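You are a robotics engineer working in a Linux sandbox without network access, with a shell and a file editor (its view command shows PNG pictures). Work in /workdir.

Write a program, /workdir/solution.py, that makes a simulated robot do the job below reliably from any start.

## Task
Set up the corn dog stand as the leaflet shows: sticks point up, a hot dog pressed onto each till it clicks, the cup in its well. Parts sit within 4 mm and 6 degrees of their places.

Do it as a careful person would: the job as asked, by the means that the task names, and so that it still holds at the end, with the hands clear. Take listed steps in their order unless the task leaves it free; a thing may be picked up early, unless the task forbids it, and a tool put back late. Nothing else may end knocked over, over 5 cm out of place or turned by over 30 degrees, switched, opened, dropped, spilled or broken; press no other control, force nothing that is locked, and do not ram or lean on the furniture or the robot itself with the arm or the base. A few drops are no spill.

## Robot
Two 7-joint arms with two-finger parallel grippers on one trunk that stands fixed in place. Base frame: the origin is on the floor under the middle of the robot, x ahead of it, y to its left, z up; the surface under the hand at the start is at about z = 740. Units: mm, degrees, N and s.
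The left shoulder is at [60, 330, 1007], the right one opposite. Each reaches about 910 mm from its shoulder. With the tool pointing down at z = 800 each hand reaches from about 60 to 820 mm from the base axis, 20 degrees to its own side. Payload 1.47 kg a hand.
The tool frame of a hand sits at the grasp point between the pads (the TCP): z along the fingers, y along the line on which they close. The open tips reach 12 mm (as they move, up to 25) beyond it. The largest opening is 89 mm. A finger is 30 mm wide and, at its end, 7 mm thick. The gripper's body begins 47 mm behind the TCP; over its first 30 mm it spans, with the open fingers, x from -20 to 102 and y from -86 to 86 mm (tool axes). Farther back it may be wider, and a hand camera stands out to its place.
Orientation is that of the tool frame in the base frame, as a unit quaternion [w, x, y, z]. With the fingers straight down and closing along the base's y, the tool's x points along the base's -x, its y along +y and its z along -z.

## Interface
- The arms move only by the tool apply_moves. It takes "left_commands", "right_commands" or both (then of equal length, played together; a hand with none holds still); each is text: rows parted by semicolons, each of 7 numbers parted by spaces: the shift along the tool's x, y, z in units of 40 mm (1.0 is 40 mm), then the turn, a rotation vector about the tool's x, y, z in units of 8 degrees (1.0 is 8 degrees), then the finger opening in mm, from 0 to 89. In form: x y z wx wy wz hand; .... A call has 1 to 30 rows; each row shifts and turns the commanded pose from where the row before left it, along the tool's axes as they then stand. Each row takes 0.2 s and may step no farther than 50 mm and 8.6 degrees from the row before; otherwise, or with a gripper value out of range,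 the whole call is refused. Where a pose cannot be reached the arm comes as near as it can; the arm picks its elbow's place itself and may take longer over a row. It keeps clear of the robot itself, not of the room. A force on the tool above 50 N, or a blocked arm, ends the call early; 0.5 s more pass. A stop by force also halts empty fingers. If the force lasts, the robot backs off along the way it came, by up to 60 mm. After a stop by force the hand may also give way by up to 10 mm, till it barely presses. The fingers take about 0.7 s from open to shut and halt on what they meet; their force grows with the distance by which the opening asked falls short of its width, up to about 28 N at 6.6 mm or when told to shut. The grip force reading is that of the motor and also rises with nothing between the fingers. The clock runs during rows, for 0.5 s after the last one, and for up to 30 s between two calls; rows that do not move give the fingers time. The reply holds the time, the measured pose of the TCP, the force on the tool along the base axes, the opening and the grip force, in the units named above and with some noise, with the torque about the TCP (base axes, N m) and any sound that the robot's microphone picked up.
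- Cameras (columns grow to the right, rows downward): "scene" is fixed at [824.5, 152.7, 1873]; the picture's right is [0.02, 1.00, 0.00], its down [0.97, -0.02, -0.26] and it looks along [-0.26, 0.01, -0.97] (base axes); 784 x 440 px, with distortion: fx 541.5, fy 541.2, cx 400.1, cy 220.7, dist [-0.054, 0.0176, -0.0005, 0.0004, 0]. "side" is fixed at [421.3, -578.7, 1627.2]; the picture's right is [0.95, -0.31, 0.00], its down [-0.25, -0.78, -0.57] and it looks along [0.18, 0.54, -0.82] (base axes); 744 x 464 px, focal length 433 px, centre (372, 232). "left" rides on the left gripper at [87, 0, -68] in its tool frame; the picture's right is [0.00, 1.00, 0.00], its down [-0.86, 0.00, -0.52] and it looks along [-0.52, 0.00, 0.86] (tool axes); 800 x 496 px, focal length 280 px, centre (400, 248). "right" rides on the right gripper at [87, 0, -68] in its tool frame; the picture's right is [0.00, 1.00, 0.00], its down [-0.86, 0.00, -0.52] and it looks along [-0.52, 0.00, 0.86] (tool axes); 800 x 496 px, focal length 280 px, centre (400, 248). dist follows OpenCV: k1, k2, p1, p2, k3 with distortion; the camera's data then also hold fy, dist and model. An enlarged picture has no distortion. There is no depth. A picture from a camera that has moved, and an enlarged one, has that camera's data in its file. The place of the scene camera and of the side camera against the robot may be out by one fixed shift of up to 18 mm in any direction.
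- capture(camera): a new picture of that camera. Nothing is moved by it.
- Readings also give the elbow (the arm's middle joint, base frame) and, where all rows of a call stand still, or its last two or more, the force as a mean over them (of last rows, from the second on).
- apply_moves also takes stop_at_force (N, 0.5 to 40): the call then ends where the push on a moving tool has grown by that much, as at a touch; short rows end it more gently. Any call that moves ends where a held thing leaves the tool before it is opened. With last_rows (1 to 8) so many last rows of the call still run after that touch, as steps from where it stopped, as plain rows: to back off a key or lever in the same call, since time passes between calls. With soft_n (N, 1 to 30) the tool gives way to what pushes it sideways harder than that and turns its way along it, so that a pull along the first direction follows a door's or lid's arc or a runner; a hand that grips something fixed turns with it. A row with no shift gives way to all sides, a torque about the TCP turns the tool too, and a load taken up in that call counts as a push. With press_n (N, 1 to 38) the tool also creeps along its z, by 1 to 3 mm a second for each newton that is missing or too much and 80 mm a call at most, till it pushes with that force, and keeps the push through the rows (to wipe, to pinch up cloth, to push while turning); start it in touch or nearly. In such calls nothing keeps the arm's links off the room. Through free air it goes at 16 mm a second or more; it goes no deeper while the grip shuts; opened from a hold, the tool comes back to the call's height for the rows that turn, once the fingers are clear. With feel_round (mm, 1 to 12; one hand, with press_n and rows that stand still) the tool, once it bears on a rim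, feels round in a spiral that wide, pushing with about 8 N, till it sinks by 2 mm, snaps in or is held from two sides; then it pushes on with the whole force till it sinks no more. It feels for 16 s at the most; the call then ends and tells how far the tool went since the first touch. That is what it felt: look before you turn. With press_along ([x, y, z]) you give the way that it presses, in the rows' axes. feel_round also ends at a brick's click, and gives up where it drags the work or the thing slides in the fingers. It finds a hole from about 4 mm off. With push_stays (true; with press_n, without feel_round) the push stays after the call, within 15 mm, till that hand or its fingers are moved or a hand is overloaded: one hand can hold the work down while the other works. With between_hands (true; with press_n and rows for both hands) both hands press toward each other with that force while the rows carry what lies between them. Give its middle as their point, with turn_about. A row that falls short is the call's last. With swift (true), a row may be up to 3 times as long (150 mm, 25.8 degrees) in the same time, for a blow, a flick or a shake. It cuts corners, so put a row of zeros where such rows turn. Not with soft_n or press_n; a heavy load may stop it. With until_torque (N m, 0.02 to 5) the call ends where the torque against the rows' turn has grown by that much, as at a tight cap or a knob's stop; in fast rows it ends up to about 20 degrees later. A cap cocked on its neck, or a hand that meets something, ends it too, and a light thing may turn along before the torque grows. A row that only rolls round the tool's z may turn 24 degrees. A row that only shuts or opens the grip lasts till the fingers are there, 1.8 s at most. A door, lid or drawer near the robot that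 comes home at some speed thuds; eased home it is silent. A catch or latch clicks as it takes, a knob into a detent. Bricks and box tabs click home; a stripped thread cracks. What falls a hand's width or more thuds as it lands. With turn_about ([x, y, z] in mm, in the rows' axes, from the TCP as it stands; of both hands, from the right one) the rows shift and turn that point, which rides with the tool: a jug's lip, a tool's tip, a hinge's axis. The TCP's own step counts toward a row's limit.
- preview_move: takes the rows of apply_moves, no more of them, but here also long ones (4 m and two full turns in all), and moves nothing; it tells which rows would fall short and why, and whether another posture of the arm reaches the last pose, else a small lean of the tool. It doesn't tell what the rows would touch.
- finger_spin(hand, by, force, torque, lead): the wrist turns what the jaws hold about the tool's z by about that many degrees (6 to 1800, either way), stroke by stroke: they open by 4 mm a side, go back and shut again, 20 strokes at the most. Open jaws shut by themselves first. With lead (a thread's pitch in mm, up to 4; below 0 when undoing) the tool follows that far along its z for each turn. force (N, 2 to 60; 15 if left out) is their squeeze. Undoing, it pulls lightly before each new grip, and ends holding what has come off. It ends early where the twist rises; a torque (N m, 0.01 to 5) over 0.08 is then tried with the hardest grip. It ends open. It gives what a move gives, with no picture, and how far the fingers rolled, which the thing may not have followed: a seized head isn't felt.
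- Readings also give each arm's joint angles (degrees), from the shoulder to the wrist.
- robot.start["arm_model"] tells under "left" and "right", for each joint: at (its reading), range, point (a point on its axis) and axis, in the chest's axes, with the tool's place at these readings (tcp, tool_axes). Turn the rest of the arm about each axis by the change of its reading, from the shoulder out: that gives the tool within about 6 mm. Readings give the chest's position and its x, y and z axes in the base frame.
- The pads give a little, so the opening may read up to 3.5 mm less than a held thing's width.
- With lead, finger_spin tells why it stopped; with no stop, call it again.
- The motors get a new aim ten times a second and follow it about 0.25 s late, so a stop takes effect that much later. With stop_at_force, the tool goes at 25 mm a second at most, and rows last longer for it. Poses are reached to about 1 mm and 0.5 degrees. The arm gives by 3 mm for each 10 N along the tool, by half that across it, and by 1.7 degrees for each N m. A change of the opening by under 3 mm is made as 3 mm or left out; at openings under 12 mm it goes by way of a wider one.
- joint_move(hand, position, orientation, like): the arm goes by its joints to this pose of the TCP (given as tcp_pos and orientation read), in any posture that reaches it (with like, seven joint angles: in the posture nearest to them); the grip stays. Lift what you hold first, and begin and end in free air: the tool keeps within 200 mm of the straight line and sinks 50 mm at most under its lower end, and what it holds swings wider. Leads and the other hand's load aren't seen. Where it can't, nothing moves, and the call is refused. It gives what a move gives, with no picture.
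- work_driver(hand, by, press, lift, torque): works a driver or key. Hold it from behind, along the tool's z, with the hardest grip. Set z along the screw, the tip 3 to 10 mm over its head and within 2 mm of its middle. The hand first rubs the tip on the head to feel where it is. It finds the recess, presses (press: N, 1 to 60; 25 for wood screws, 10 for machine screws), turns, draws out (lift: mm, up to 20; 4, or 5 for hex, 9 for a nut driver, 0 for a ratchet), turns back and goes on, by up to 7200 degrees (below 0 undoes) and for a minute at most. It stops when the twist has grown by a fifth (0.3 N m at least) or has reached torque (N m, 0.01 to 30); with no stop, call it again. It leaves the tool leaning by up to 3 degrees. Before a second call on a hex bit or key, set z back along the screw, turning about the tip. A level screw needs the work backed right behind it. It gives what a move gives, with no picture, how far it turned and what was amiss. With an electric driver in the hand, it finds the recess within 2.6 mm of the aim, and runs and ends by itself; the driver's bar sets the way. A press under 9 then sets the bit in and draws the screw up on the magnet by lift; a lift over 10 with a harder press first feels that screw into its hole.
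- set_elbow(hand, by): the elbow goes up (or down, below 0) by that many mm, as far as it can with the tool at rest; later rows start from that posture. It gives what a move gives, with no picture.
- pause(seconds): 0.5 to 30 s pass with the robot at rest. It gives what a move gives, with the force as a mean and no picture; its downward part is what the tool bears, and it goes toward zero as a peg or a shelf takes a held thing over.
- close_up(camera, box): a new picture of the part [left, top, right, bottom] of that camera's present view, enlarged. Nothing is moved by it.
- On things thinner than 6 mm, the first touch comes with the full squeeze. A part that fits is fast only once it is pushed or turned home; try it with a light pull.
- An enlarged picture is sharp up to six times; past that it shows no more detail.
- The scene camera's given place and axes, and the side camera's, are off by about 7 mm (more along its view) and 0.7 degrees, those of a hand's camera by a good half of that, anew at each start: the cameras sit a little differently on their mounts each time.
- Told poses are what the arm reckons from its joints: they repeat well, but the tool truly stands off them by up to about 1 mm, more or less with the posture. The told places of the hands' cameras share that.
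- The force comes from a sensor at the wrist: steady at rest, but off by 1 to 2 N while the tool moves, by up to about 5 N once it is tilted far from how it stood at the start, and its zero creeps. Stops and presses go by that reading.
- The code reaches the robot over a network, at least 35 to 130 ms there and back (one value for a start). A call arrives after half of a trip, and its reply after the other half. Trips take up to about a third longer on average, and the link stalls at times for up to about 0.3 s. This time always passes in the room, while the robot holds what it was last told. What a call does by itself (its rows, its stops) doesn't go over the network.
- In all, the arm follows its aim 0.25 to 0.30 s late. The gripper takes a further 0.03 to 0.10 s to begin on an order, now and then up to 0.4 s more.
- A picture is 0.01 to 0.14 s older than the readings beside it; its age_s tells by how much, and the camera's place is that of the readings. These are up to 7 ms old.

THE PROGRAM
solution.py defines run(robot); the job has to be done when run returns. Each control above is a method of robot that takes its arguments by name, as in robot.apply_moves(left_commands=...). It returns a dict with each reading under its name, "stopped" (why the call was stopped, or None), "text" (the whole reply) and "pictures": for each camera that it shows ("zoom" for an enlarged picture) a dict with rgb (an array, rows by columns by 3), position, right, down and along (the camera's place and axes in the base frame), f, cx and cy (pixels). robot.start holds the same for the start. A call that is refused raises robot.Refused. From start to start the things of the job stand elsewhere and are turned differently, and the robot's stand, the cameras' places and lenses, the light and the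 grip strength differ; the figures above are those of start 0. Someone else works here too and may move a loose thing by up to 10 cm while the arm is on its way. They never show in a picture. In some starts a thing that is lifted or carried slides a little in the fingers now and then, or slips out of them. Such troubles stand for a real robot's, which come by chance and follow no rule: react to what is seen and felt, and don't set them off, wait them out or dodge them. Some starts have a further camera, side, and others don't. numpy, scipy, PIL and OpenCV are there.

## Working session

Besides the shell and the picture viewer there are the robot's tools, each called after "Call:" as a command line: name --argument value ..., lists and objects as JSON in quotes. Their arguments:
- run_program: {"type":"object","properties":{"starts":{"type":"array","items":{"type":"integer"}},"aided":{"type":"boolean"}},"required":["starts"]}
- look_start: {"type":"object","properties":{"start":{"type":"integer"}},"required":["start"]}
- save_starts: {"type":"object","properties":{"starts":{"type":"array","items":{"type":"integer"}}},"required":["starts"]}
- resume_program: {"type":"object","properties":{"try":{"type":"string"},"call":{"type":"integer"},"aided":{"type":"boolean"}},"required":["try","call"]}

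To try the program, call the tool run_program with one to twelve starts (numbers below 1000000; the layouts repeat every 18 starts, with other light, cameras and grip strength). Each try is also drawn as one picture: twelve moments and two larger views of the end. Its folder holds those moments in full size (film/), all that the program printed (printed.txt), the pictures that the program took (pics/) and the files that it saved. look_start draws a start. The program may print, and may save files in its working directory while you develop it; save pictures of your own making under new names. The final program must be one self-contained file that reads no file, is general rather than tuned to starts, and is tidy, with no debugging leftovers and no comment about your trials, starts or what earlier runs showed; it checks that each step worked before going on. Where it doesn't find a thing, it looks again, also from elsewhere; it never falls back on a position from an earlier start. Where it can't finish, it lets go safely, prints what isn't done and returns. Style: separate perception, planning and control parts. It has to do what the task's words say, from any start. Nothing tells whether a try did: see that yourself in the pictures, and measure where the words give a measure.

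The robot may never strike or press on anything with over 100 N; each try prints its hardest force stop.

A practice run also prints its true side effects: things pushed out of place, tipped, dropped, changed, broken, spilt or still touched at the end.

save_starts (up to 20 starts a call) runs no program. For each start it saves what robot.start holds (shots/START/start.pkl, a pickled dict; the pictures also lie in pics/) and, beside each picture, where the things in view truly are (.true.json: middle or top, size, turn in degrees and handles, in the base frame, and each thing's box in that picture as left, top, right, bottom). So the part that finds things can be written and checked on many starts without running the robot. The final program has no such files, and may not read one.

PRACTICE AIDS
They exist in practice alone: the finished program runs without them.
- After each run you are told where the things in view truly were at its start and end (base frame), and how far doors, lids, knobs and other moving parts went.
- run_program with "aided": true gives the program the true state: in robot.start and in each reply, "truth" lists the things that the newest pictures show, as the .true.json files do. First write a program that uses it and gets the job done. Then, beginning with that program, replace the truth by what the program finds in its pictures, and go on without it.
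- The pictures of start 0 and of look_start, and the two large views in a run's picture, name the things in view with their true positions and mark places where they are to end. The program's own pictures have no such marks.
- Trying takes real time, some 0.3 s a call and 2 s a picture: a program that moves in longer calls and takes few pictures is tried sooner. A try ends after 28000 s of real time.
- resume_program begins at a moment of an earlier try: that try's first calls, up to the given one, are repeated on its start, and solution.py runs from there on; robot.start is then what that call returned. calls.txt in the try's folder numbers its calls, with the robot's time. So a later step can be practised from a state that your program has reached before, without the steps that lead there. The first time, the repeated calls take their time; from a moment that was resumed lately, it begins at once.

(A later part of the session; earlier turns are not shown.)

Call:
run_program --starts '[1,2]' --aided true

```text
start 1: the program ran to its end; ended at 1286 s after 919 calls; force stops 0; side effects: none; picture: runs/013_start1/film.png
truly, at the start (base frame, mm): skewer block middle [721.0, 38.0, 758.0], turned -73.0 degrees; pointed stick middle [593.0, 342.0, 761.0], turned 178.0 degrees; pointed stick middle [636.0, 340.0, 761.0], turned 178.0 degrees; pointed stick middle [679.0, 339.0, 761.0], turned 178.0 degrees; pointed stick middle [722.0, 337.0, 761.0], turned 178.0 degrees; pointed stick middle [765.0, 336.0, 761.0], turned 178.0 degrees; pointed stick middle [808.0, 334.0, 761.0], turned 178.0 degrees; dipping cup middle [511.0, -111.0, 805.0], turned -170.0 degrees; hot dog middle [573.0, -246.0, 760.0], turned -176.0 degrees; hot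 dog middle [616.0, -245.0, 760.0], turned -176.0 degrees; hot dog middle [659.0, -244.0, 760.0], turned -176.0 degrees; hot dog middle [702.0, -243.0, 760.0], turned -176.0 degrees; hot dog middle [745.0, -242.0, 760.0], turned -176.0 degrees; hot dog middle [788.0, -241.0, 760.0], turned -176.0 degrees; ribbed board middle [681.0, -243.0, 750.0], turned -89.0 degrees
truly, at the end (base frame, mm): skewer block middle [724.0, 30.0, 758.0], turned -73.0 degrees; pointed stick middle [745.0, -42.0, 821.0], turned -55.0 degrees; pointed stick middle [732.0, 3.0, 821.0], turned -50.0 degrees; pointed stick middle [718.0, 47.0, 821.0], turned -50.0 degrees; pointed stick middle [704.0, 89.0, 821.0], turned -80.0 degrees; pointed stick middle [690.0, 134.0, 821.0], turned -101.0 degrees; pointed stick middle [678.0, 179.0, 821.0], turned -65.0 degrees; dipping cup middle [765.0, -101.0, 817.0], turned -168.0 degrees; hot dog middle [678.0, 180.0, 895.0], turned 15.0 degrees; hot dog middle [688.0, 133.0, 895.0], turned 10.0 degrees; hot dog middle [702.0, 87.0, 895.0], turned 26.0 degrees; hot dog middle [715.0, 48.0, 895.0], turned -36.0 degrees; hot dog middle [731.0, 3.0, 895.0], turned 2.0 degrees; hot dog middle [743.0, -42.0, 895.0], turned 17.0 degrees; muffin middle [525.0, -830.0, 756.0], turned -40.0 degrees
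1.2] w 21.1 8.6  
  893 1257.4 fingers<leave_upright  r [724.3   2.1 914.7] F [-0.25, 1.07, -1.15] w 21.5 2.5  
  894 1258.4 fingers<leave_upright  r [724.5   2.3 914.8] F [-0.31, 1.18, -1.27] w 24.4 0.1  
  895 1259.7 fingers<let_go         r [724.5   2.3 914.8] F [-0.04, 1.15, -1.4] w 29.6 0.0  
  896 1261.3 let_go<leave_upright   r [673.2  -4.3 932.9] F [0.0, 0.9, -0.9] w 29.6 0.0  
  897    0.0 PIC 197_confirm right
        . measure_standing hot dog mid [736.1   3.5 895.2] ax [ 0.  0. 57.] g0.99 err [3.1 0.5 0.2] tilt 0 74/74 11/11 11/11 v[ 0.  -0.7  0.2 -0.2  0.3 -1.2] 
  898 1263.3 J straighten<inspect_stand r [689.7 -59.3 931.4] F [0.2, 1.9, -0.8] w 29.6 0.1  
  899    0.0 PIC 198_straighten right
        . measure_block [726.9  30.  776. ] -72.6 | 0.92  
  900    0.0 PIC 199_confirm right
        . measure_standing hot dog mid [747.5 -44.9 895.2] ax [-1. -1. 57.] g0.99 err [3.5 1.1 0.2] tilt 2 68/74 11/11 9/11 v[-0.  -0.1  0.2  1.  -1.2 -1. ] 
  901 1265.0 lift_force<straighten  r [689.6 -59.  931.4] F [0.33, 1.51, -0.82] w 29.6 0.1  
  902 1267.7 straighten<inspect_stand r [736.4 -48.  913.5] F [0.1, 1.9, -0.9] w 29.6 0.1  
  903 1268.9 fingers<straighten     r [736.4 -48.2 913.2] F [-0.17, 1.52, -1.05] w 20.4 28.5  
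  904    0.0 PIC 200_leave_upright right
        . measure_block [726.6  30.9 776. ] -72.6 | 0.95  
  905 1270.7 leave_upright<straighten r [737.8 -43.8 914.5] F [0.6, 0.7, -1.3] w 20.4 27.7  
  906 1271.9 lift_force<leave_upright r [737.5 -43.4 914.5] F [0.86, 0.57, -1.25] w 20.4 27.8  
  907 1273.0 fingers<leave_upright  r [737.3 -42.8 914.5] F [0.62, 0.39, -1.38] w 21.1 8.9  
  908 1274.6 fingers<leave_upright  r [737.8 -43.3 914.6] F [0.14, 1.27, -1.16] w 21.8 1.4  
  909 1275.8 fingers<leave_upright  r [737.5 -42.7 914.6] F [-0.24, 1.52, -0.91] w 24.4 0.0  
  910 1277.8 fingers<let_go         r [738.2 -43.6 914.6] F [-0.41, 1.53, -0.87] w 29.6 0.0  
  911 1279.6 let_go<leave_upright   r [688.5 -58.8 933. ] F [-0.1, 1.9, -1.2] w 29.6 0.1  
  912    0.0 PIC 201_confirm right
        . measure_standing hot dog mid [746.  -40.8 895.3] ax [-1.  0. 57.] g0.99 err [3.  1.2 0.3] tilt 2 73/74 11/11 11/11 v[-0.  -0.2  0.3 -0.4 -1.2 -0.9] 
Not finished: the stand doesn't pass its last check. 0 sticks and 0 hot dogs are not set in; the cup is in its well.
  913 1283.0 J park<withdraw        r [ 616.3 -529.8  988.9] F [0.5, -1.1, -0.4] w 29.6 0.1  
  914 1286.1 J park<withdraw        r [ 340.4 -620.6 1071.3] F [-0.3, 0.7, -0.4] w 29.6 0.0

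start 2: the program ran to its end; ended at 1229 s after 872 calls; force stops 0; side effects: none; picture: runs/013_start2/film.png
truly, at the start (base frame, mm): skewer block middle [531.0, -86.0, 758.0], turned 1.0 degrees; pointed stick middle [415.0, 245.0, 761.0], turned 180.0 degrees; pointed stick middle [458.0, 245.0, 761.0], turned 180.0 degrees; pointed stick middle [501.0, 245.0, 761.0], turned 180.0 degrees; pointed stick middle [544.0, 245.0, 761.0], turned 180.0 degrees; pointed stick middle [587.0, 245.0, 761.0], turned 180.0 degrees; pointed stick middle [630.0, 244.0, 761.0], turned 180.0 degrees; dipping cup middle [705.0, -294.0, 805.0], turned -167.0 degrees; hot dog middle [368.0, -350.0, 760.0], turned -179.0 degrees; hot dog middle [411.0, -351.0, 760.0], turned -179.0 degrees; hot dog middle [454.0, -352.0, 760.0], turned -179.0 degrees; hot dog middle [497.0, -353.0, 760.0], turned -179.0 degrees; hot dog middle [540.0, -354.0, 760.0], turned -179.0 degrees; hot dog middle [583.0, -355.0, 760.0], turned -179.0 degrees; ribbed board middle [476.0, -353.0, 750.0], turned -91.0 degrees; stick rest middle [523.0, 245.0, 751.0], turned -90.0 degrees
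truly, at the end (base frame, mm): skewer block middle [531.0, -85.0, 758.0], turned 1.0 degrees; pointed stick middle [604.0, -84.0, 821.0], turned -94.0 degrees; pointed stick middle [560.0, -87.0, 821.0], turned -35.0 degrees; pointed stick middle [513.0, -84.0, 821.0], turned -49.0 degrees; pointed stick middle [466.0, -85.0, 821.0], turned -51.0 degrees; pointed stick middle [423.0, -85.0, 821.0], turned -53.0 degrees; pointed stick middle [376.0, -86.0, 821.0], turned -70.0 degrees; dipping cup middle [668.0, -83.0, 817.0], turned 24.0 degrees; hot dog middle [601.0, -85.0, 895.0], turned 67.0 degrees; hot dog middle [561.0, -89.0, 895.0], turned -27.0 degrees; hot dog middle [512.0, -82.0, 895.0], turned 52.0 degrees; hot dog middle [463.0, -85.0, 895.0], turned -37.0 degrees; hot dog middle [424.0, -83.0, 895.0], turned -36.0 degrees; hot dog middle [376.0, -84.0, 895.0], turned -58.0 degrees; muffin middle [375.0, -880.0, 756.0], turned -40.0 degrees; muffin middle [460.0, -870.0, 756.0], turned 10.0 degrees
lift_force<leave_upright r [468.5 -96.2 914.9] F [-0.4, -1.32, -0.24] w 20.4 25.6  
  848 1202.7 fingers<leave_upright  r [468.5 -96.2 914.8] F [0.0, -0.87, -0.23] w 21.1 7.9  
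  849 1204.3 fingers<leave_upright  r [468.5 -96.1 914.9] F [0.23, -0.65, -0.27] w 21.6 1.9  
  850 1205.3 fingers<leave_upright  r [468.5 -96.1 914.9] F [0.27, -0.63, -0.18] w 24.4 0.0  
  851 1206.6 fingers<let_go         r [468.4 -96.1 914.9] F [0.26, -0.64, -0.21] w 29.5 0.0  
  852 1208.4 let_go<leave_upright   r [ 477.5 -147.3  933.8] F [0.3, -0.6, 0.1] w 29.5 0.1  
  853    0.0 PIC 208_confirm right
        . measure_standing None 56/70 4/11 0/0 v[ 0.1  0.3  1.  -1.2  0.2  1.8] 
  854 1210.5 J straighten<inspect_stand r [ 374.5 -148.3  931.1] F [0.1, -0.4, -0.4] w 29.5 0.0  
  855    0.0 PIC 209_straighten right
        . measure_block [530.8 -86.4 776. ] 0.5 | 0.99  
  856    0.0 PIC 210_confirm right
        . measure_standing hot dog mid [375.1 -84.8 896.3] ax [-0.  1. 57.] g0.98 err [ 0.1 -1.8  1.3] tilt 2 60/66 10/11 2/2 v[ 0.1 -0.2  1.3 -0.4  1.2 -2.5] 
  857 1212.2 lift_force<straighten  r [ 375.  -148.2  931.3] F [-0.09, -0.35, -0.36] w 29.5 0.1  
  858 1215.2 straighten<inspect_stand r [375.1 -95.  915.4] F [0.0, -0.3, -0.2] w 29.5 0.1  
  859 1216.4 fingers<straighten     r [375.2 -95.  915.5] F [0.16, -0.24, -0.14] w 20.4 24.7  
  860    0.0 PIC 211_leave_upright right
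        . measure_block [530.6 -85.4 776. ] 0.5 | 0.98  
  861 1217.5 leave_upright<straighten r [376.4 -97.5 917.3] F [0.2, -0.6, -0.4] w 20.4 24.9  
  862 1218.7 lift_force<leave_upright r [376.4 -97.4 917.4] F [0.4, -0.71, -0.45] w 20.4 24.7  
  863 1219.8 fingers<leave_upright  r [376.4 -97.4 917.3] F [0.34, -0.47, -0.4] w 21.1 7.4  
  864 1221.3 fingers<leave_upright  r [376.4 -97.3 917.4] F [0.25, -0.29, -0.02] w 21.6 1.6  
  865 1222.9 fingers<leave_upright  r [376.4 -97.3 917.3] F [0.22, -0.29, 0.05] w 24.4 0.0  
  866 1224.2 fingers<let_go         r [376.4 -97.3 917.3] F [0.2, -0.27, 0.01] w 29.5 0.0  
  867 1225.8 let_go<leave_upright   r [ 376.7 -149.6  935.4] F [0.0, -0.4, -0.2] w 29.5 0.0  
  868    0.0 PIC 212_confirm right
        . measure_standing hot dog mid [377.1 -83.9 895.9] ax [ 1.  1. 57.] g0.99 err [1.1 0.1 0.9] tilt 2 53/68 11/11 4/4 v[ 0.1  0.2  0.9  0.7  1.2 -0.6] 
Not finished: the stand doesn't pass its last check. 0 sticks and 0 hot dogs are not set in; the cup is in its well.
  869 1228.7 J park<withdraw        r [ 340.3 -620.6 1072. ] F [-0.1, -0.6, -0.5] w 29.5 0.1
```

```bash
cd /workdir; cat > dev/brief.sh <<'EOF'
#!/bin/sh
# the notable lines of a run
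grep -n "Setback\|CRASH\|REFUSED\|None\|False\|measure_in_hand\|measure_stray\|Not fin\|set up\|thud\|put_aside<\|Error" runs/$1*/printed.txt | cut -c1-190 | sed 's/runs\///; s/\/printed.txt//; s/  */ /g'
EOF
chmod +x dev/brief.sh; dev/brief.sh 013_start1; echo; dev/brief.sh 013_start2; grep -h "measure_block" runs/013_start1/printed.txt | awk '{printf "%s %s %s; ", $3,$4,$NF}'
```

```text
87: . measure_stray stick mid [721.1 336.9 765.5] ax [ -2. -57. -1.] g0.97 err [-0.9 -0.1 4.5] tilt 90 148/148 11/22 18/22 v[ 4.6 0.1 -4.3 -0.2 -0.5 -2.7] 
95: . measure_stray stick mid [679.5 338.5 762.6] ax [ -2. -57. -0.] g0.97 err [ 0.5 -0.5 1.6] tilt 90 148/148 22/22 22/22 v[ 1.6 0.5 -4.2 -0.2 -0.2 -3.1] 
103: . measure_stray stick mid [764.5 335.4 765.1] ax [ -2. -57. -0.] g0.97 err [-0.5 -0.6 4.1] tilt 90 148/148 12/22 15/22 v[ 4. -0.6 -3. -0.2 -0.3 -2.7] 
114: . measure_stray stick mid [635.9 340.3 762.3] ax [ -2. -57. -0.] g0.97 err [-0.1 0.3 1.3] tilt 90 134/148 21/22 20/22 v[ 1.3 0. -1.9 1.7 -0.4 -3.1] 
122: . measure_stray stick mid [807.2 333.7 764.9] ax [ -2. -57. -0.] g0.98 err [-0.8 -0.3 3.9] tilt 90 148/148 11/22 11/22 v[ 4. 0.6 -3.3 -0.2 -0.1 -2.4] 
130: . measure_stray stick mid [592.5 342. 764.8] ax [ 2. 57. -0.] g0.97 err [-0.5 -0. 3.8] tilt 90 115/148 19/22 12/22 v[-9.2 0.6 -1.2 -0.3 13.6 -1.1] 
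191: . measure_in_hand stick mid [743.7 -35.5 866.8] ax [ 0. -0. 57.] g0.93 err [-1.3 0.5 -0.2] tilt 1 103/108 17/22 7/11 v[ 1.7 0.1 -3.8 0.1 0.4 0.7] 
218: . check_in_hand stick mid [634.4 338.8 762. ] ax [ -2. -57. -0.] g0.98 err [-0.6 -1.2 1. ] tilt 90 | False 47/53 11/11 0/0 v[ 0.1 -0.7 1. -0. -0. 1.3] 
286: . check_in_hand stick mid [719.4 333.8 765. ] ax [ -2. -57. -0.] g0.96 err [-0.6 -3.2 4. ] tilt 90 | False 45/52 10/11 0/0 v[ 0.3 -1.3 4.2 0.1 -0.1 -0.4] 
317: . check_in_hand stick mid [762.2 332.8 764.6] ax [ -2. -57. -0.] g0.97 err [-0.8 -2.2 3.6] tilt 90 | False 44/53 11/11 0/0 v[ 0.3 -0.3 4.3 -0.1 -0.1 1.2] 
418: . check_in_hand hot dog mid [ 617.7 -242.7 760.2] ax [ 2. -57. -0.] g0.92 err [ 0.7 2.3 -0.8] tilt 90 | False 51/60 10/11 11/11 v[ 0.1 0.4 -1. -0.2 0. -6.2] 
494: . check_in_hand hot dog mid [724.1 45.7 978.3] ax [ 0. -0. 57.] g1.05 err [3.1 0.7 0.3] tilt 0 | False 39/52 4/11 6/11 v[ 0.2 0.5 0.1 0. -0. 4.9] 
499: . measure_in_hand hot dog mid [721.1 45.7 976.9] ax [ 1. -0. 57.] g1.01 err [-0.9 0.7 -1.1] tilt 0 77/91 8/16 16/22 v[-2.6 0.4 -1.4 0.1 0.4 0.9] 
510: . check_in_hand hot dog mid [723.7 46.8 979.4] ax [-0. 0. 57.] g0.96 err [-1.3 0.8 -0.6] tilt 0 | False 33/52 4/11 1/11 v[-0. 0.7 0.7 -0.1 0. -4.6] 
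516: . measure_in_hand hot dog mid [724.2 46.7 977. ] ax [ 0. 0. 57.] g0.95 err [-0.8 0.7 -3. ] tilt 0 71/91 8/18 8/22 v[ 0.7 0.5 -1.6 -0. 0.5 -5.4] 
526: . check_in_hand hot dog mid [723.8 46.6 980.7] ax [-0. -0. 57.] g0.88 err [-0.2 0.6 -1.3] tilt 1 | False 49/60 2/11 10/11 v[-0. -0.3 1.9 -0.1 -0. -7.8] 
532: . measure_in_hand hot dog mid [736.8 47.7 972.8] ax [-8. -1. 57.] g0.99 err [ 12.8 1.7 -10.2] tilt 1 90/109 20/22 10/22 v[ 9.1 -0.9 -6.3 -0. -8.5 4.1] 
543:Setback: the hot dog doesn't go in.
544: 393 570.0 J put_aside<empty_hands r [ 704.8 39.8 1075.3] F [-0.4, 2.1, -0.9] w 19.6 27.8 
545: 394 571.7 J put_aside<empty_hands r [ 658. -155.3 909.3] F [-0.4, 1.5, -0.9] w 19.6 27.9 
546: 395 573.4 J put_aside<empty_hands r [ 571. -281.1 846.3] F [-1.2, 2.2, -1.4] w 19.6 27.6 
547: 396 576.1 put_aside<empty_hands r [ 570.5 -281.1 793.1] F [-0.8, 2.6, -1.0] w 19.6 27.8 
548: 397 577.6 put_aside<empty_hands r [ 570. -281.1 787.2] F [-0.9, 2.9, -1.0] w 19.6 27.8 
609: . measure_in_hand hot dog mid [722.1 46.5 979.4] ax [-0. -0. 57.] g0.87 err [0.1 0.5 1.4] tilt 0 89/97 16/17 9/13 v[-1.9 0.1 0.4 -0. 0. -1.6] 
623: . measure_in_hand hot dog mid [724. 46.1 978.3] ax [-0. 0. 57.] g0.86 err [0. 0.1 1.3] tilt 0 82/97 17/18 7/13 v[-0.1 0.3 -0.2 -0. -0. -0.1] 
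630:Setback: the hot dog doesn't go in.
631: 448 660.7 J put_aside<empty_hands r [ 735.1 -95.1 1002.2] F [0.2, 0.9, -0.9] w 19.6 27.5 
632: 449 662.2 J put_aside<empty_hands r [ 698.5 -180.1 1000. ] F [-0.3, 0.2, -0.9] w 19.6 28.1 
633: 450 663.8 J put_aside<empty_hands r [ 618. -255.6 835.9] F [-0.9, 2.2, -1.1] w 19.6 27.7 
634: 451 666.6 put_aside<empty_hands r [ 617.4 -254.9 784.3] F [-1.0, 2.3, -0.9] w 19.6 28.0 
635: 452 668.5 put_aside<empty_hands r [ 617.6 -255.3 778.3] F [-0.6, 2.1, -0.4] w 19.6 27.9 STOP 5 
699: . measure_in_hand hot dog mid [721.7 46.6 977.7] ax [ 1. 0. 57.] g0.87 err [-0.3 0.6 -0.3] tilt 1 86/93 13/17 11/11 v[-2.2 0.1 -0.5 -0.1 0.6 -1.5] 
773: REFUSED it found no way there; nothing moved
808: . check_in_hand cup mid [ 512.4 -108.7 804.4] ax [-0. -0. 57.] g1.00 err [ 1.4 2.3 -0.6] tilt 0 | False 45/50 8/11 28/54 v[ 0.3 -0.3 0.7 -0. -0.2 0.4] 
811: REFUSED it found no way there; nothing moved
814: REFUSED it found no way there; nothing moved
815: REFUSED it found no way there; nothing moved
820: REFUSED it found no way there; nothing moved
824: . check_in_hand cup mid [768.9 -99.2 861.3] ax [-0. 0. 57.] g1.01 err [-0.1 2.8 0.3] tilt 1 | False 49/50 10/11 29/54 v[ 0.2 0.2 -0.1 -0.1 -0. 0.2] 
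832: . measure_in_hand cup mid [ 768.2 -101.9 863.2] ax [-0. 0. 57.] g0.98 err [-0.8 -0.9 2.2] tilt 1 107/111 16/22 31/76 v[-2.9 0.3 1.8 -0.2 -0.2 -2.4] 
1161: . measure_standing None 67/74 8/11 3/11 v[ 0. -0.8 0.8 -0.8 -0.1 0.9] 
1253:Not finished: the stand doesn't pass its last check. 0 sticks and 0 hot dogs are not set in; the cup is in its well.

43: . measure_stray hot dog mid [ 498.1 -351.6 760.7] ax [ 2. 57. 0.] g0.97 err [1.1 1.4 0.7] tilt 90 147/148 22/22 22/22 v[ 0.4 0.1 1.4 0.2 -0. -3.2] 
54: . measure_stray hot dog mid [ 454.9 -352.1 761.3] ax [ -2. -57. 0.] g0.97 err [ 0.9 -0.1 1.3] tilt 90 147/148 18/22 22/22 v[ 1.1 -0.7 -2.1 0.1 0.2 -3.2] 
69: . measure_stray hot dog mid [ 411.9 -351.5 760.5] ax [ -2. -57. 0.] g0.99 err [ 0.9 -0.5 0.5] tilt 90 148/148 22/22 22/22 v[ 0.2 0.1 3.2 0.3 0.1 -0.9] 
84: . measure_stray hot dog mid [ 368.7 -348.6 761.6] ax [ 2. 57. -0.] g0.97 err [0.7 1.4 1.6] tilt 90 145/148 22/22 22/22 v[ 0.6 -0.5 0.1 0.2 0.1 -0.5] 
141: . find_block None 
156: . check_in_hand stick mid [416.7 245. 761. ] ax [ 0. -57. -0.] g0.95 err [-0.3 -0. 0. ] tilt 90 | False 9/46 1/11 0/0 v[-0. 0.1 -0.5 0. 0. 0.1] 
162: . check_in_hand stick mid [605.3 -83.5 870.7] ax [-0. -0. 57.] g0.95 err [-0.7 -0.5 -0.3] tilt 0 | False 20/49 3/11 0/0 v[-0. 0.2 -0.3 0.1 0. -0.5] 
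168: . measure_in_hand stick mid [605.2 -84.1 849.3] ax [-0. -0. 57.] g0.95 err [ 0.2 -1.1 -21.7] tilt 1 68/106 17/22 18/22 v[ 0.6 0. -21.6 0.3 0. -0.3] 
199: . check_in_hand stick mid [606.7 -81.3 875.3] ax [-0. 0. 57.] g0.97 err [ -0.3 -0.3 -17.7] tilt 2 | False 18/53 0/11 8/11 v[-0.2 0.1 4.5 0.2 -0. 1.7] 
205: . measure_in_hand stick mid [608. -82. 893.] ax [ 0. 2. 57.] g0.96 err [ 1. -1. 0.] tilt 2 90/106 22/22 11/11 v[-0.7 1.6 22.2 -0.1 -1.7 1.4] 
251: . check_in_hand stick mid [505.3 245. 761. ] ax [ 0. -57. -0.] g0.96 err [-0.7 -0. -0. ] tilt 90 | False 14/46 2/11 0/0 v[-0. 0.2 -0.6 0. 0. -0.3] 
270: . measure_lying None 35/74 5/11 0/11 v[-0. -1.4 2.5 -0.1 0. 0.1] 
271:Setback: the stick isn't where it was.
301: . check_in_hand stick mid [549.5 244.7 761.1] ax [ 0. -57. -0.] g1.01 err [-0.5 -0.3 0.1] tilt 90 | False 17/48 3/11 0/0 v[-0.1 -0.1 -1. -0.1 0. 3.3] 
306: . check_in_hand stick mid [468.1 -84.5 871.2] ax [ 0. -0. 57.] g1.00 err [0.1 1.5 0.2] tilt 0 | False 24/47 11/11 0/0 v[ 0. 1.5 0.3 0.1 -0. -0.7] 
310: . measure_in_hand stick mid [468.9 -85.4 871.4] ax [ 0. -1. 57.] g1.01 err [0.9 0.6 0.4] tilt 0 89/112 22/22 11/11 v[1.4 1.6 0.5 0.1 0.6 0.3] 
329: . check_in_hand stick mid [594.8 243.4 760.8] ax [ 0. -57. 0.] g0.97 err [-0.2 -1.6 -0.2] tilt 90 | False 20/47 2/11 0/0 v[ 0.1 0.3 1. -0. -0. -0.6] 
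336: . check_in_hand stick mid [422.8 -85.5 870.2] ax [-0. 0. 57.] g0.98 err [0.8 0.5 0.2] tilt 0 | False 25/50 11/11 0/0 v[-0.1 1.1 -1. 0.2 0. 0.9] 
340: . measure_in_hand stick mid [423.2 -86.8 862.1] ax [ 0. -1. 57.] g1.00 err [ 1.2 -0.8 -7.9] tilt 0 78/106 7/22 14/22 v[ 1.6 0.7 -9.1 0.4 0.9 3. ] 
351: . check_in_hand stick mid [423.4 -85.7 869. ] ax [-0. -0. 57.] g1.03 err [ 1.4 0.3 -10. ] tilt 1 | False 28/58 4/11 7/11 v[-0.1 0.6 -2. 0.2 0. 2.7] 
355: . measure_in_hand stick mid [422.6 -85.5 879. ] ax [-1. 0. 57.] g1.01 err [ 1.6 0.5 -0. ] tilt 1 81/102 22/22 11/11 v[-1. 0.2 8. 0. -0.5 1.3] 
412: . measure_standing None 34/36 0/0 6/11 v[0. 0.1 0. 0. 0.6 0.9] 
413:Setback: the stick isn't seen where it stood.
414: REFUSED it found no way there; nothing moved
415: 270 421.5 J put_aside<empty_hands r [ 636.9 -71.7 1072.9] F [-0.2, -0.4, -0.6] w 20.4 24.4 
416: REFUSED it found no way there; nothing moved
417: 271 423.0 J put_aside<empty_hands r [ 641.7 -85.5 1077.5] F [-0.6, -0.2, -2.2] w 20.4 24.7 
418: 272 424.5 J put_aside<empty_hands r [ 631.2 -114.2 1052.7] F [-0.2, -0.2, -0.9] w 20.4 24.8 
419: 273 426.5 J put_aside<empty_hands r [ 552.9 -211.9 945.9] F [-0.7, -0.2, -0.6] w 20.4 25.1 
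420: 274 427.9 J put_aside<empty_hands r [ 476.2 -274.5 887.1] F [-0.7, -0.2, -0.2] w 20.4 24.6 
421: 275 429.3 J put_aside<empty_hands r [ 374.5 -337.7 841.1] F [-0.4, -0.7, -0.4] w 20.4 24.8 
422: 276 432.0 put_aside<empty_hands r [ 374.3 -335.8 788.7] F [-0.3, -0.7, -1.0] w 20.4 24.9 
423: 277 433.4 put_aside<empty_hands r [ 373.9 -336.5 784.8] F [-0.5, 0.0, -1.1] w 20.4 24.9 STOP 4 
504: . measure_in_hand hot dog mid [606.7 -84.7 976.6] ax [ 0. 0. 57.] g0.96 err [ 0.7 -0.7 -0.4] tilt 0 95/99 15/22 19/20 v[-0.1 -0.3 -1.6 -0.1 0.2 3.3] 
512: . check_in_hand hot dog mid [606. -84.2 979.3] ax [ 0. 0. 57.] g0.96 err [ 1. -0.2 0.3] tilt 0 | False 46/56 8/11 5/7 v[ 0.1 0.3 1.5 -0. -0. -0.9] 
518: . measure_in_hand hot dog mid [606.2 -83.2 978.3] ax [ 0. 0. 57.] g0.97 err [ 1.2 -0.2 -0.7] tilt 0 92/100 17/22 18/22 v[1.2 0.3 0.4 0. 0.2 0.8] 
524:Setback: the hot dog doesn't go in.
525: 332 519.3 J put_aside<empty_hands r [ 592.8 -156.5 1152.9] F [0.0, -0.4, -0.7] w 20.4 24.8 
526: 333 520.7 J put_aside<empty_hands r [ 479.1 -175.4 920.8] F [-0.1, 0.2, 0.0] w 20.4 24.4 
527: 334 522.2 J put_aside<empty_hands r [ 368.2 -334.2 837.1] F [-0.8, -0.2, -0.3] w 20.4 24.6 
528: 335 524.9 put_aside<empty_hands r [ 369.3 -335.2 785.3] F [-0.3, -0.4, -0.3] w 20.4 24.9 
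529: 336 526.9 put_aside<empty_hands r [ 368.5 -334. 777.1] F [-0.4, 0.0, 0.1] w 20.4 24.7 STOP 5 
565: . measure_stray hot dog mid [ 540. -355.5 760.7] ax [ -2. -57. 0.] g0.99 err [ 0. -1.5 0.7] tilt 90 147/148 22/22 20/22 v[ 0.4 -0.1 -0.3 -1.8 0.2 -0.9] 
576: . measure_stray hot dog mid [ 583.6 -356.3 761. ] ax [ -2. -57. -0.] g1.01 err [ 0.6 -1.3 1. ] tilt 90 137/148 20/22 20/22 v[ 0.7 -1.7 2.2 0.1 -0.3 0.7] 
674: REFUSED it found no way there; nothing moved
776: . check_in_hand hot dog mid [ 582.7 -356.8 760.9] ax [ -2. -57. -0.] g1.02 err [ 0.7 -1.8 0.9] tilt 90 | False 36/49 7/11 6/11 v[-0. -0.1 1. -0.1 -0. 2.9] 
784: . check_in_hand hot dog mid [381.5 -88.1 977.8] ax [-0. -0. 57.] g1.01 err [0.5 0.9 0.8] tilt 0 | False 30/51 8/11 2/11 v[ 0.1 -0.3 0.1 0.1 -0. -1.2] 
790: . measure_in_hand hot dog mid [381.4 -88. 977.8] ax [-0. 0. 57.] g1.00 err [0.4 1. 0.8] tilt 0 65/83 19/22 9/17 v[-0.1 -0.3 0. 0.2 -0.2 -1.7] 
791: . measure_standing None 16/30 0/0 11/11 v[-0.1 -0.2 -0. 1.8 -1.1 -0.4] 
792:Setback: the stick isn't seen where it stood.
793: 524 799.2 J put_aside<empty_hands r [ 414.8 -139.1 995.7] F [-0.2, -0.2, -0.4] w 20.4 24.7 
794: 525 800.4 J put_aside<empty_hands r [ 461.2 -195.7 1021. ] F [-0.2, -0.5, -1.0] w 20.4 25.0 
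795: 526 802.2 J put_aside<empty_hands r [ 533.9 -376.3 835.3] F [0.4, -0.2, -0.4] w 20.4 24.2 
796: 527 804.9 put_aside<empty_hands r [ 534.2 -375.6 783.5] F [1.0, -0.3, 1.4] w 20.4 25.1 
797: 528 806.1 put_aside<empty_hands r [ 534. -375.9 782.5] F [0.2, -0.2, -0.5] w 20.4 24.5 STOP 3 
917: . measure_standing None 41/71 7/11 2/2 v[ 0. -0.5 -0.3 0.6 1.3 -0.3] 
942: . measure_standing None 44/60 7/11 1/4 v[ 0.1 -0.2 0.5 2.8 1.8 0. ] 
1238: . measure_standing None 56/70 4/11 0/0 v[ 0.1 0.3 1. -1.2 0.2 1.8] 
1258:Not finished: the stand doesn't pass its last check. 0 sticks and 0 hot dogs are not set in; the cup is in its well.
[720.5 36. 0.84; [725.9 27.6 0.80; [726.9 27.4 0.71; [724.8 28.6 0.89; [724. 29.2 0.97; [724.5 28.7 0.97; [724. 28.7 0.91; [728.9 31.3 0.96; [728.3 30.9 1.00; [728.7 30.1 1.00; [727.7 29.6 0.97; [729.1 29.6 0.99; [728.2 31.9 0.96; [724.3 31.6 0.86; [726.5 29.7 0.97; [724.5 32. 0.97; [727.2 31. 0.98; [727.4 31.1 0.97; [727.5 30.8 0.87; [727.8 30.8 0.97; [729.8 32.6 0.62; [728.6 31.4 1.00; [727.2 31.9 0.97; [727.8 31.9 1.00; [728.3 31.7 0.99; [728.2 31.9 0.96; [726.8 32.8 0.86; [727. 31.8 0.99; [726.9 30.5 0.96; [727. 34.7 0.87; [727.6 31.3 0.88; [727.8 30.9 1.00; [727.8 31. 0.89; [728.6 31.3 1.00; [729.4 34. 0.92; [728.3 32.6 0.96; [727.4 30.5 0.97; [727.3 30.6 1.00; [728.2 30.5 0.89; [727.1 31.8 0.92; [726.8 31.8 0.96; [727.6 31.3 1.00; [726.9 30.1 0.95; [726.3 32.3 0.95; [727.3 31.5 0.74; [726.9 30.8 0.97; [728.2 33.1 0.55; [727.6 30.7 0.95; [727.2 29.7 0.98; [727.3 29. 1.00; [726.8 30. 0.93; [727.7 28.7 1.00; [727.5 27.8 0.90; [726.6 31.3 0.94; [726.9 30. 0.92; [726.6 30.9 0.95; 
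```

```bash
cd /workdir && grep -n "CHOOSE" runs/013_start1/printed.txt | cut -c1-150; n=$(grep -n "CHOOSE hot" runs/013_start1/printed.txt | head -1 | cut -d: -f1); sed -n "$((n-24)),$((n+45))p" runs/013_start1/printed.txt | cut -c1-170
```

```text
149:== CHOOSE stick left [592.4 341.2 764.8] direct True cost 0.2 lean 40 foot [65.1 -0.  72.7] (0.4s)
209:== CHOOSE stick left [636.  340.5 762.2] direct True cost 0.4 lean 40 foot [65.1 -0.  72.7] (0.3s)
252:== CHOOSE stick left [679.4 338.8 762.5] direct True cost 0.6 lean 40 foot [65.1  0.  74.7] (0.3s)
277:== CHOOSE stick left [721.1 338.5 765.6] direct True cost 0.7 lean 40 foot [65.1 -0.  72.7] (0.4s)
308:== CHOOSE stick left [764.4 335.3 765. ] direct True cost 1.0 lean 40 foot [65.1  0.  74.7] (0.3s)
340:== CHOOSE stick left [807.2 333.9 764.9] direct True cost 1.4 lean 32 foot [72.1 -0.  63.7] (1.0s)
373:== CHOOSE hot dog right [ 574.7 -245.1  760.2] direct True cost 0.9 lean 32 foot [61.1 -0.  58.4] (6.0s)
409:== CHOOSE hot dog right [ 617.7 -242.9  760.3] direct True cost 0.5 lean 40 foot [55.2  0.  68.1] (0.7s)
443:== CHOOSE hot dog right [ 660.4 -242.7  760.2] direct True cost 0.4 lean 32 foot [61.1 -0.  58.4] (1.2s)
479:== CHOOSE hot dog right [ 703.1 -240.8  760.3] direct True cost 0.8 lean 40 foot [55.2 -0.  68.1] (1.1s)
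581:== CHOOSE hot dog right [ 576.7 -257.2  760.3] direct True cost 0.5 lean 32 foot [52.6  0.  53.1] (0.8s)
671:== CHOOSE hot dog right [ 617.9 -247.2  760.2] direct True cost 0.6 lean 40 foot [47.5  0.  61.7] (0.7s)
723:== CHOOSE hot dog right [ 746.  -242.5  760.2] direct True cost 1.1 lean 32 foot [61.1  0.  58.4] (11.6s)
760:== CHOOSE hot dog right [ 789.  -241.4  760.2] direct True cost 1.9 lean 32 foot [61.1  0.  60.2] (12.7s)
798:== CHOOSE cup right [ 510.9 -111.2  804.9] direct True cost 0.1 lean 60 foot [55.   0.  97.3] (0.5s)
        . check_in_hand stick mid [803.8 331.3 764.6] ax [ -2. -57.  -0.] g0.96 err [-1.2 -2.7  3.6] tilt 90 | True 47/56 11/11 0/0 v[ 0.  -1.   0.5 -0.  -0.  -0.2] 
  236  339.6 take<fetch             l [799.8 312.6 838.8] F [0.3, -0.6, -0.2] w 5.9 27.2  
  237  341.9 J bring_above<set_in   l [771.2 268.9 889.9] F [0.1, -0.4, -0.2] w 5.9 26.5  
  238  343.2 J bring_above<set_in   l [722.3 211.4 980.6] F [-0.2, -0.3, -1.0] w 5.9 27.2  
  239  345.3 J bring_above<set_in   l [663.1 183.5 889.7] F [0.0, 0.4, -0.4] w 5.9 26.7  
  240    0.0 PIC 058_bring_above left
        . check_in_hand stick mid [678.1 176.2 870.4] ax [ 0. -0. 57.] g0.95 err [-2.9  0.2  2.4] tilt 0 | True 46/58 11/11 0/0 v[ 0.  -0.3  0.4  0.1 -0.  -1.9] 
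        . measure_block [724.   28.7 776. ] -73.0 | 0.91  
  241  347.0 lower_in<set_in        l [664.3 184.  875. ] F [0.1, 0.1, -0.8] w 5.9 26.7  
  242  348.4 lower_in<set_in        l [663.6 184.2 872.5] F [0.4, 0.9, -1.7] w 5.9 27.1 STOP 4  
  243  349.3 lower_in<set_in        l [663.4 184.8 874.5] F [0.1, 0.7, -1.0] w 5.9 26.7  
  244  350.2 lower_in<set_in        l [664.6 183.3 874.2] F [0.3, 0.3, -0.9] w 5.9 27.4  
  245  351.5 lower_in<set_in        l [665.2 183.4 872.9] F [0.2, 0.5, -0.5] w 5.9 27.1 STOP 3  
  246  352.4 lower_in<set_in        l [665.4 183.4 873.7] F [0.2, 0.3, -0.7] w 5.9 26.9  
  247  353.4 lower_in<set_in        l [662.1 184.5 874.7] F [0.2, 0.3, -0.6] w 5.9 26.9  
  248  355.0 lower_in<set_in        l [662.2 185.  862.7] F [0.2, 0.3, -0.7] w 5.9 26.9  
  249  356.6 lower_in<set_in        l [662.  184.9 845.4] F [0.1, 0.5, -0.8] w 5.9 27.3  
  250  358.1 lower_in<set_in        l [662.1 184.7 842.5] F [0.4, -0.3, -0.6] w 5.9 27.3 STOP 5  
  251  359.4 fingers<let_go         l [662.  185.  842.2] F [0.1, 0.09, -0.61] w 20.0 0.0  
  252  361.0 let_go<lower_in        l [613.8 205.1 860.4] F [0.1, 0.4, -0.6] w 20.0 0.0  
  253    0.0 PIC 059_confirm left
        . measure_standing stick mid [678.9 176.6 821. ] ax [ 0. -0. 57.] g0.99 err [ 0.9 -1.4  0. ] tilt 0 55/58 0/0 11/11 v[ 0.  -0.  -0.   0.1  0.3 -1.3] 
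  254  363.3 J park<choose          l [589.6 487.5 884.8] F [0.4, -0.5, -0.4] w 20.0 0.0  
  255  365.3 J park<choose          l [ 340.9  620.9 1072.3] F [-0.6, -0.2, 0.3] w 20.0 0.1  
== CHOOSE hot dog right [ 574.7 -245.1  760.2] direct True cost 0.9 lean 32 foot [61.1 -0.  58.4] (6.0s)
  256  368.3 fingers<take           r [ 341.  -620.4 1072.3] F [-0.53, 0.37, -0.32] w 30.3 0.0  
  257  373.8 J take<fetch           r [ 575.4 -265.   837.1] F [-0.8, 2.1, -0.8] w 30.3 0.1  
  258    0.0 PIC 060_take right
        . measure_lying hot dog mid [ 574.1 -245.   760.2] ax [  1. -57.   0.] g0.98 err [1.1 1.  0.2] tilt 90 63/74 11/11 3/11 v[-0.   0.6 -0.1 -0.  -0.   2.4] 
  259  374.8 take<fetch             r [ 573.9 -265.1  838.3] F [-0.7, 1.6, -0.5] w 30.3 0.0  
  260  377.9 take<fetch             r [ 575.3 -265.1  776.9] F [-0.7, 1.5, -0.5] w 30.3 0.0  
  261  379.1 fingers<take           r [ 575.1 -265.2  777. ] F [-1.23, 1.81, -0.32] w 20.4 27.7  
  262    0.0 PIC 061_take right
        . check_in_hand hot dog mid [ 574.7 -244.4  760. ] ax [  1. -57.  -0.] g0.92 err [ 0.7  1.6 -1. ] tilt 90 | True 48/58 10/11 8/11 v[ 0.2  0.7 -0.6 -0.1  0.  -5.4]
  263  381.1 take<fetch             r [ 574.9 -265.5  836.8] F [-1.2, 2.0, -1.1] w 20.4 28.0  
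  264  382.8 J bring_above<set_in   r [ 656.4 -126.9 1054.8] F [0.0, 0.0, -0.5] w 20.4 27.8  
  265  384.3 J bring_above<set_in   r [ 708.3  -12.3 1035.1] F [-0.4, 0.5, -0.4] w 20.4 27.5  
  266  385.7 J bring_above<set_in   r [ 663.2  171.  1000.1] F [0.0, 1.3, -1.6] w 20.4 28.2  
  267    0.0 PIC 062_bring_above right
        . check_in_hand hot dog mid [679.8 176.2 979. ] ax [-0. -0. 57.] g0.92 err [1.8 0.2 1. ] tilt 0 | True 49/59 7/11 11/11 v[ 0.4 -0.  -0.3  0.   0.  -0.1] 
        . measure_standing stick mid [679.6 177.6 821. ] ax [ 1.  1. 57.] g1.00 err [ 1.6 -0.4  0. ] tilt 0 13/18 0/0 11/11 v[ 0.1  0.   0.  -0.3  1.1 -0.4] 
  268  387.1 press_on<set_in        r [663.8 174.2 987.2] F [-0.6, 2.0, -1.5] w 20.4 28.2  
  269  388.4 lift_force<press_on    r [663.7 174.2 987.6] F [-0.26, 1.57, -1.62] w 20.4 27.8  
  270  390.2 press_on<set_in        r [663.8 173.1 963.2] F [-0.1, 1.4, -1.7] w 20.4 28.0  
  271  392.2 press_on<set_in        r [662.5 171.6 927.7] F [0.1, 1.6, -1.4] w 20.4 27.8  
  272  394.1 press_on<set_in        r [661.2 172.6 918. ] F [0.6, 1.1, 0.4] w 20.4 28.5 STOP 5  
  273  397.5 press_on<set_in        r [664.6 173.8 916.3] F [-0.8, 1.4, 0.9] w 20.4 27.8 STOP 12 snap
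  274    0.0 PIC 063_leave_upright right
        . measure_block [728.9  31.3 776. ] -72.7 | 0.96  
  275  398.4 leave_upright<press_on r [668.4 175.8 916.2] F [-1.6, 0.5, 1.3] w 20.4 27.8  
  276  399.7 lift_force<leave_upright r [668.6 175.9 916.3] F [-1.29, 0.53, 0.66] w 20.4 28.2  
  277  400.5 leave_upright<press_on r [668.8 176.  916.5] F [-1.2, 0.6, -1.0] w 20.4 27.7  
  278  401.8 lift_force<leave_upright r [669.1 176.2 917.1] F [-1.3, 0.47, -1.48] w 20.4 28.2  
  279  402.8 fingers<leave_upright  r [668.3 176.4 917.9] F [-0.8, 0.94, -1.4] w 21.1 8.8  
  280  404.4 fingers<leave_upright  r [668.6 176.6 917.7] F [-0.27, 1.48, -0.91] w 21.5 2.4  
  281  405.4 fingers<leave_upright  r [668.6 176.5 917.7] F [-0.33, 1.55, -0.8] w 24.4 0.1  
  282  406.7 fingers<let_go         r [668.6 176.5 917.7] F [-0.38, 1.6, -0.77] w 29.6 0.0  
  283  408.4 let_go<leave_upright   r [618.4 161.  933.7] F [0.4, 1.4, -0.6] w 29.6 0.0  
  284    0.0 PIC 064_confirm right
        . measure_standing hot dog mid [684.9 180.7 895.9] ax [ 1.  0. 57.] g0.99 err [2.9 1.7 0.9] tilt 2 69/74 11/11 9/11 v[ 0.1  0.4  0.9 -0.1  1.  -1.5] 
== CHOOSE hot dog right [ 617.7 -242.9  760.3] direct True cost 0.5 lean 40 foot [55.2  0.  68.1] (0.7s)
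  285  411.5 J take<fetch           r [ 650.1 -135.7  907.3] F [-0.7, 0.5, -0.1] w 29.6 0.0  
  286  413.4 J take<fetch           r [ 617.8 -266.4  837.2] F [-1.3, 2.5, -0.9] w 29.6 0.1  
  287    0.0 PIC 065_take right
        . measure_lying hot dog mid [ 617.4 -243.7  760.3] ax [  1. -57.   0.] g0.98 err [0.4 1.3 0.3] tilt 90 66/74 11/11 4/11 v[ 0.   0.3  0.8 -0.2 -0.  -0.3] 
  288  414.4 take<fetch             r [ 618.8 -267.4  837.3] F [-1.2, 2.4, -0.3] w 29.6 0.2  
  289  417.5 take<fetch             r [ 618.4 -267.1  776.7] F [-0.8, 2.0, -0.5] w 29.6 0.1  
  290  418.7 fingers<take           r [ 618.2 -267.1  776.5] F [-0.82, 2.03, -0.39] w 20.4 27.4  
  291    0.0 PIC 066_take right
        . check_in_hand hot dog mid [ 617.7 -242.7  760.2] ax [  2. -57.  -0.] g0.92 err [ 0.7  2.3 -0.8] tilt 90 | False 51/60 10/11 11/11 v[ 0.1  0.4 -1.  -0.2  0.  -6.
```

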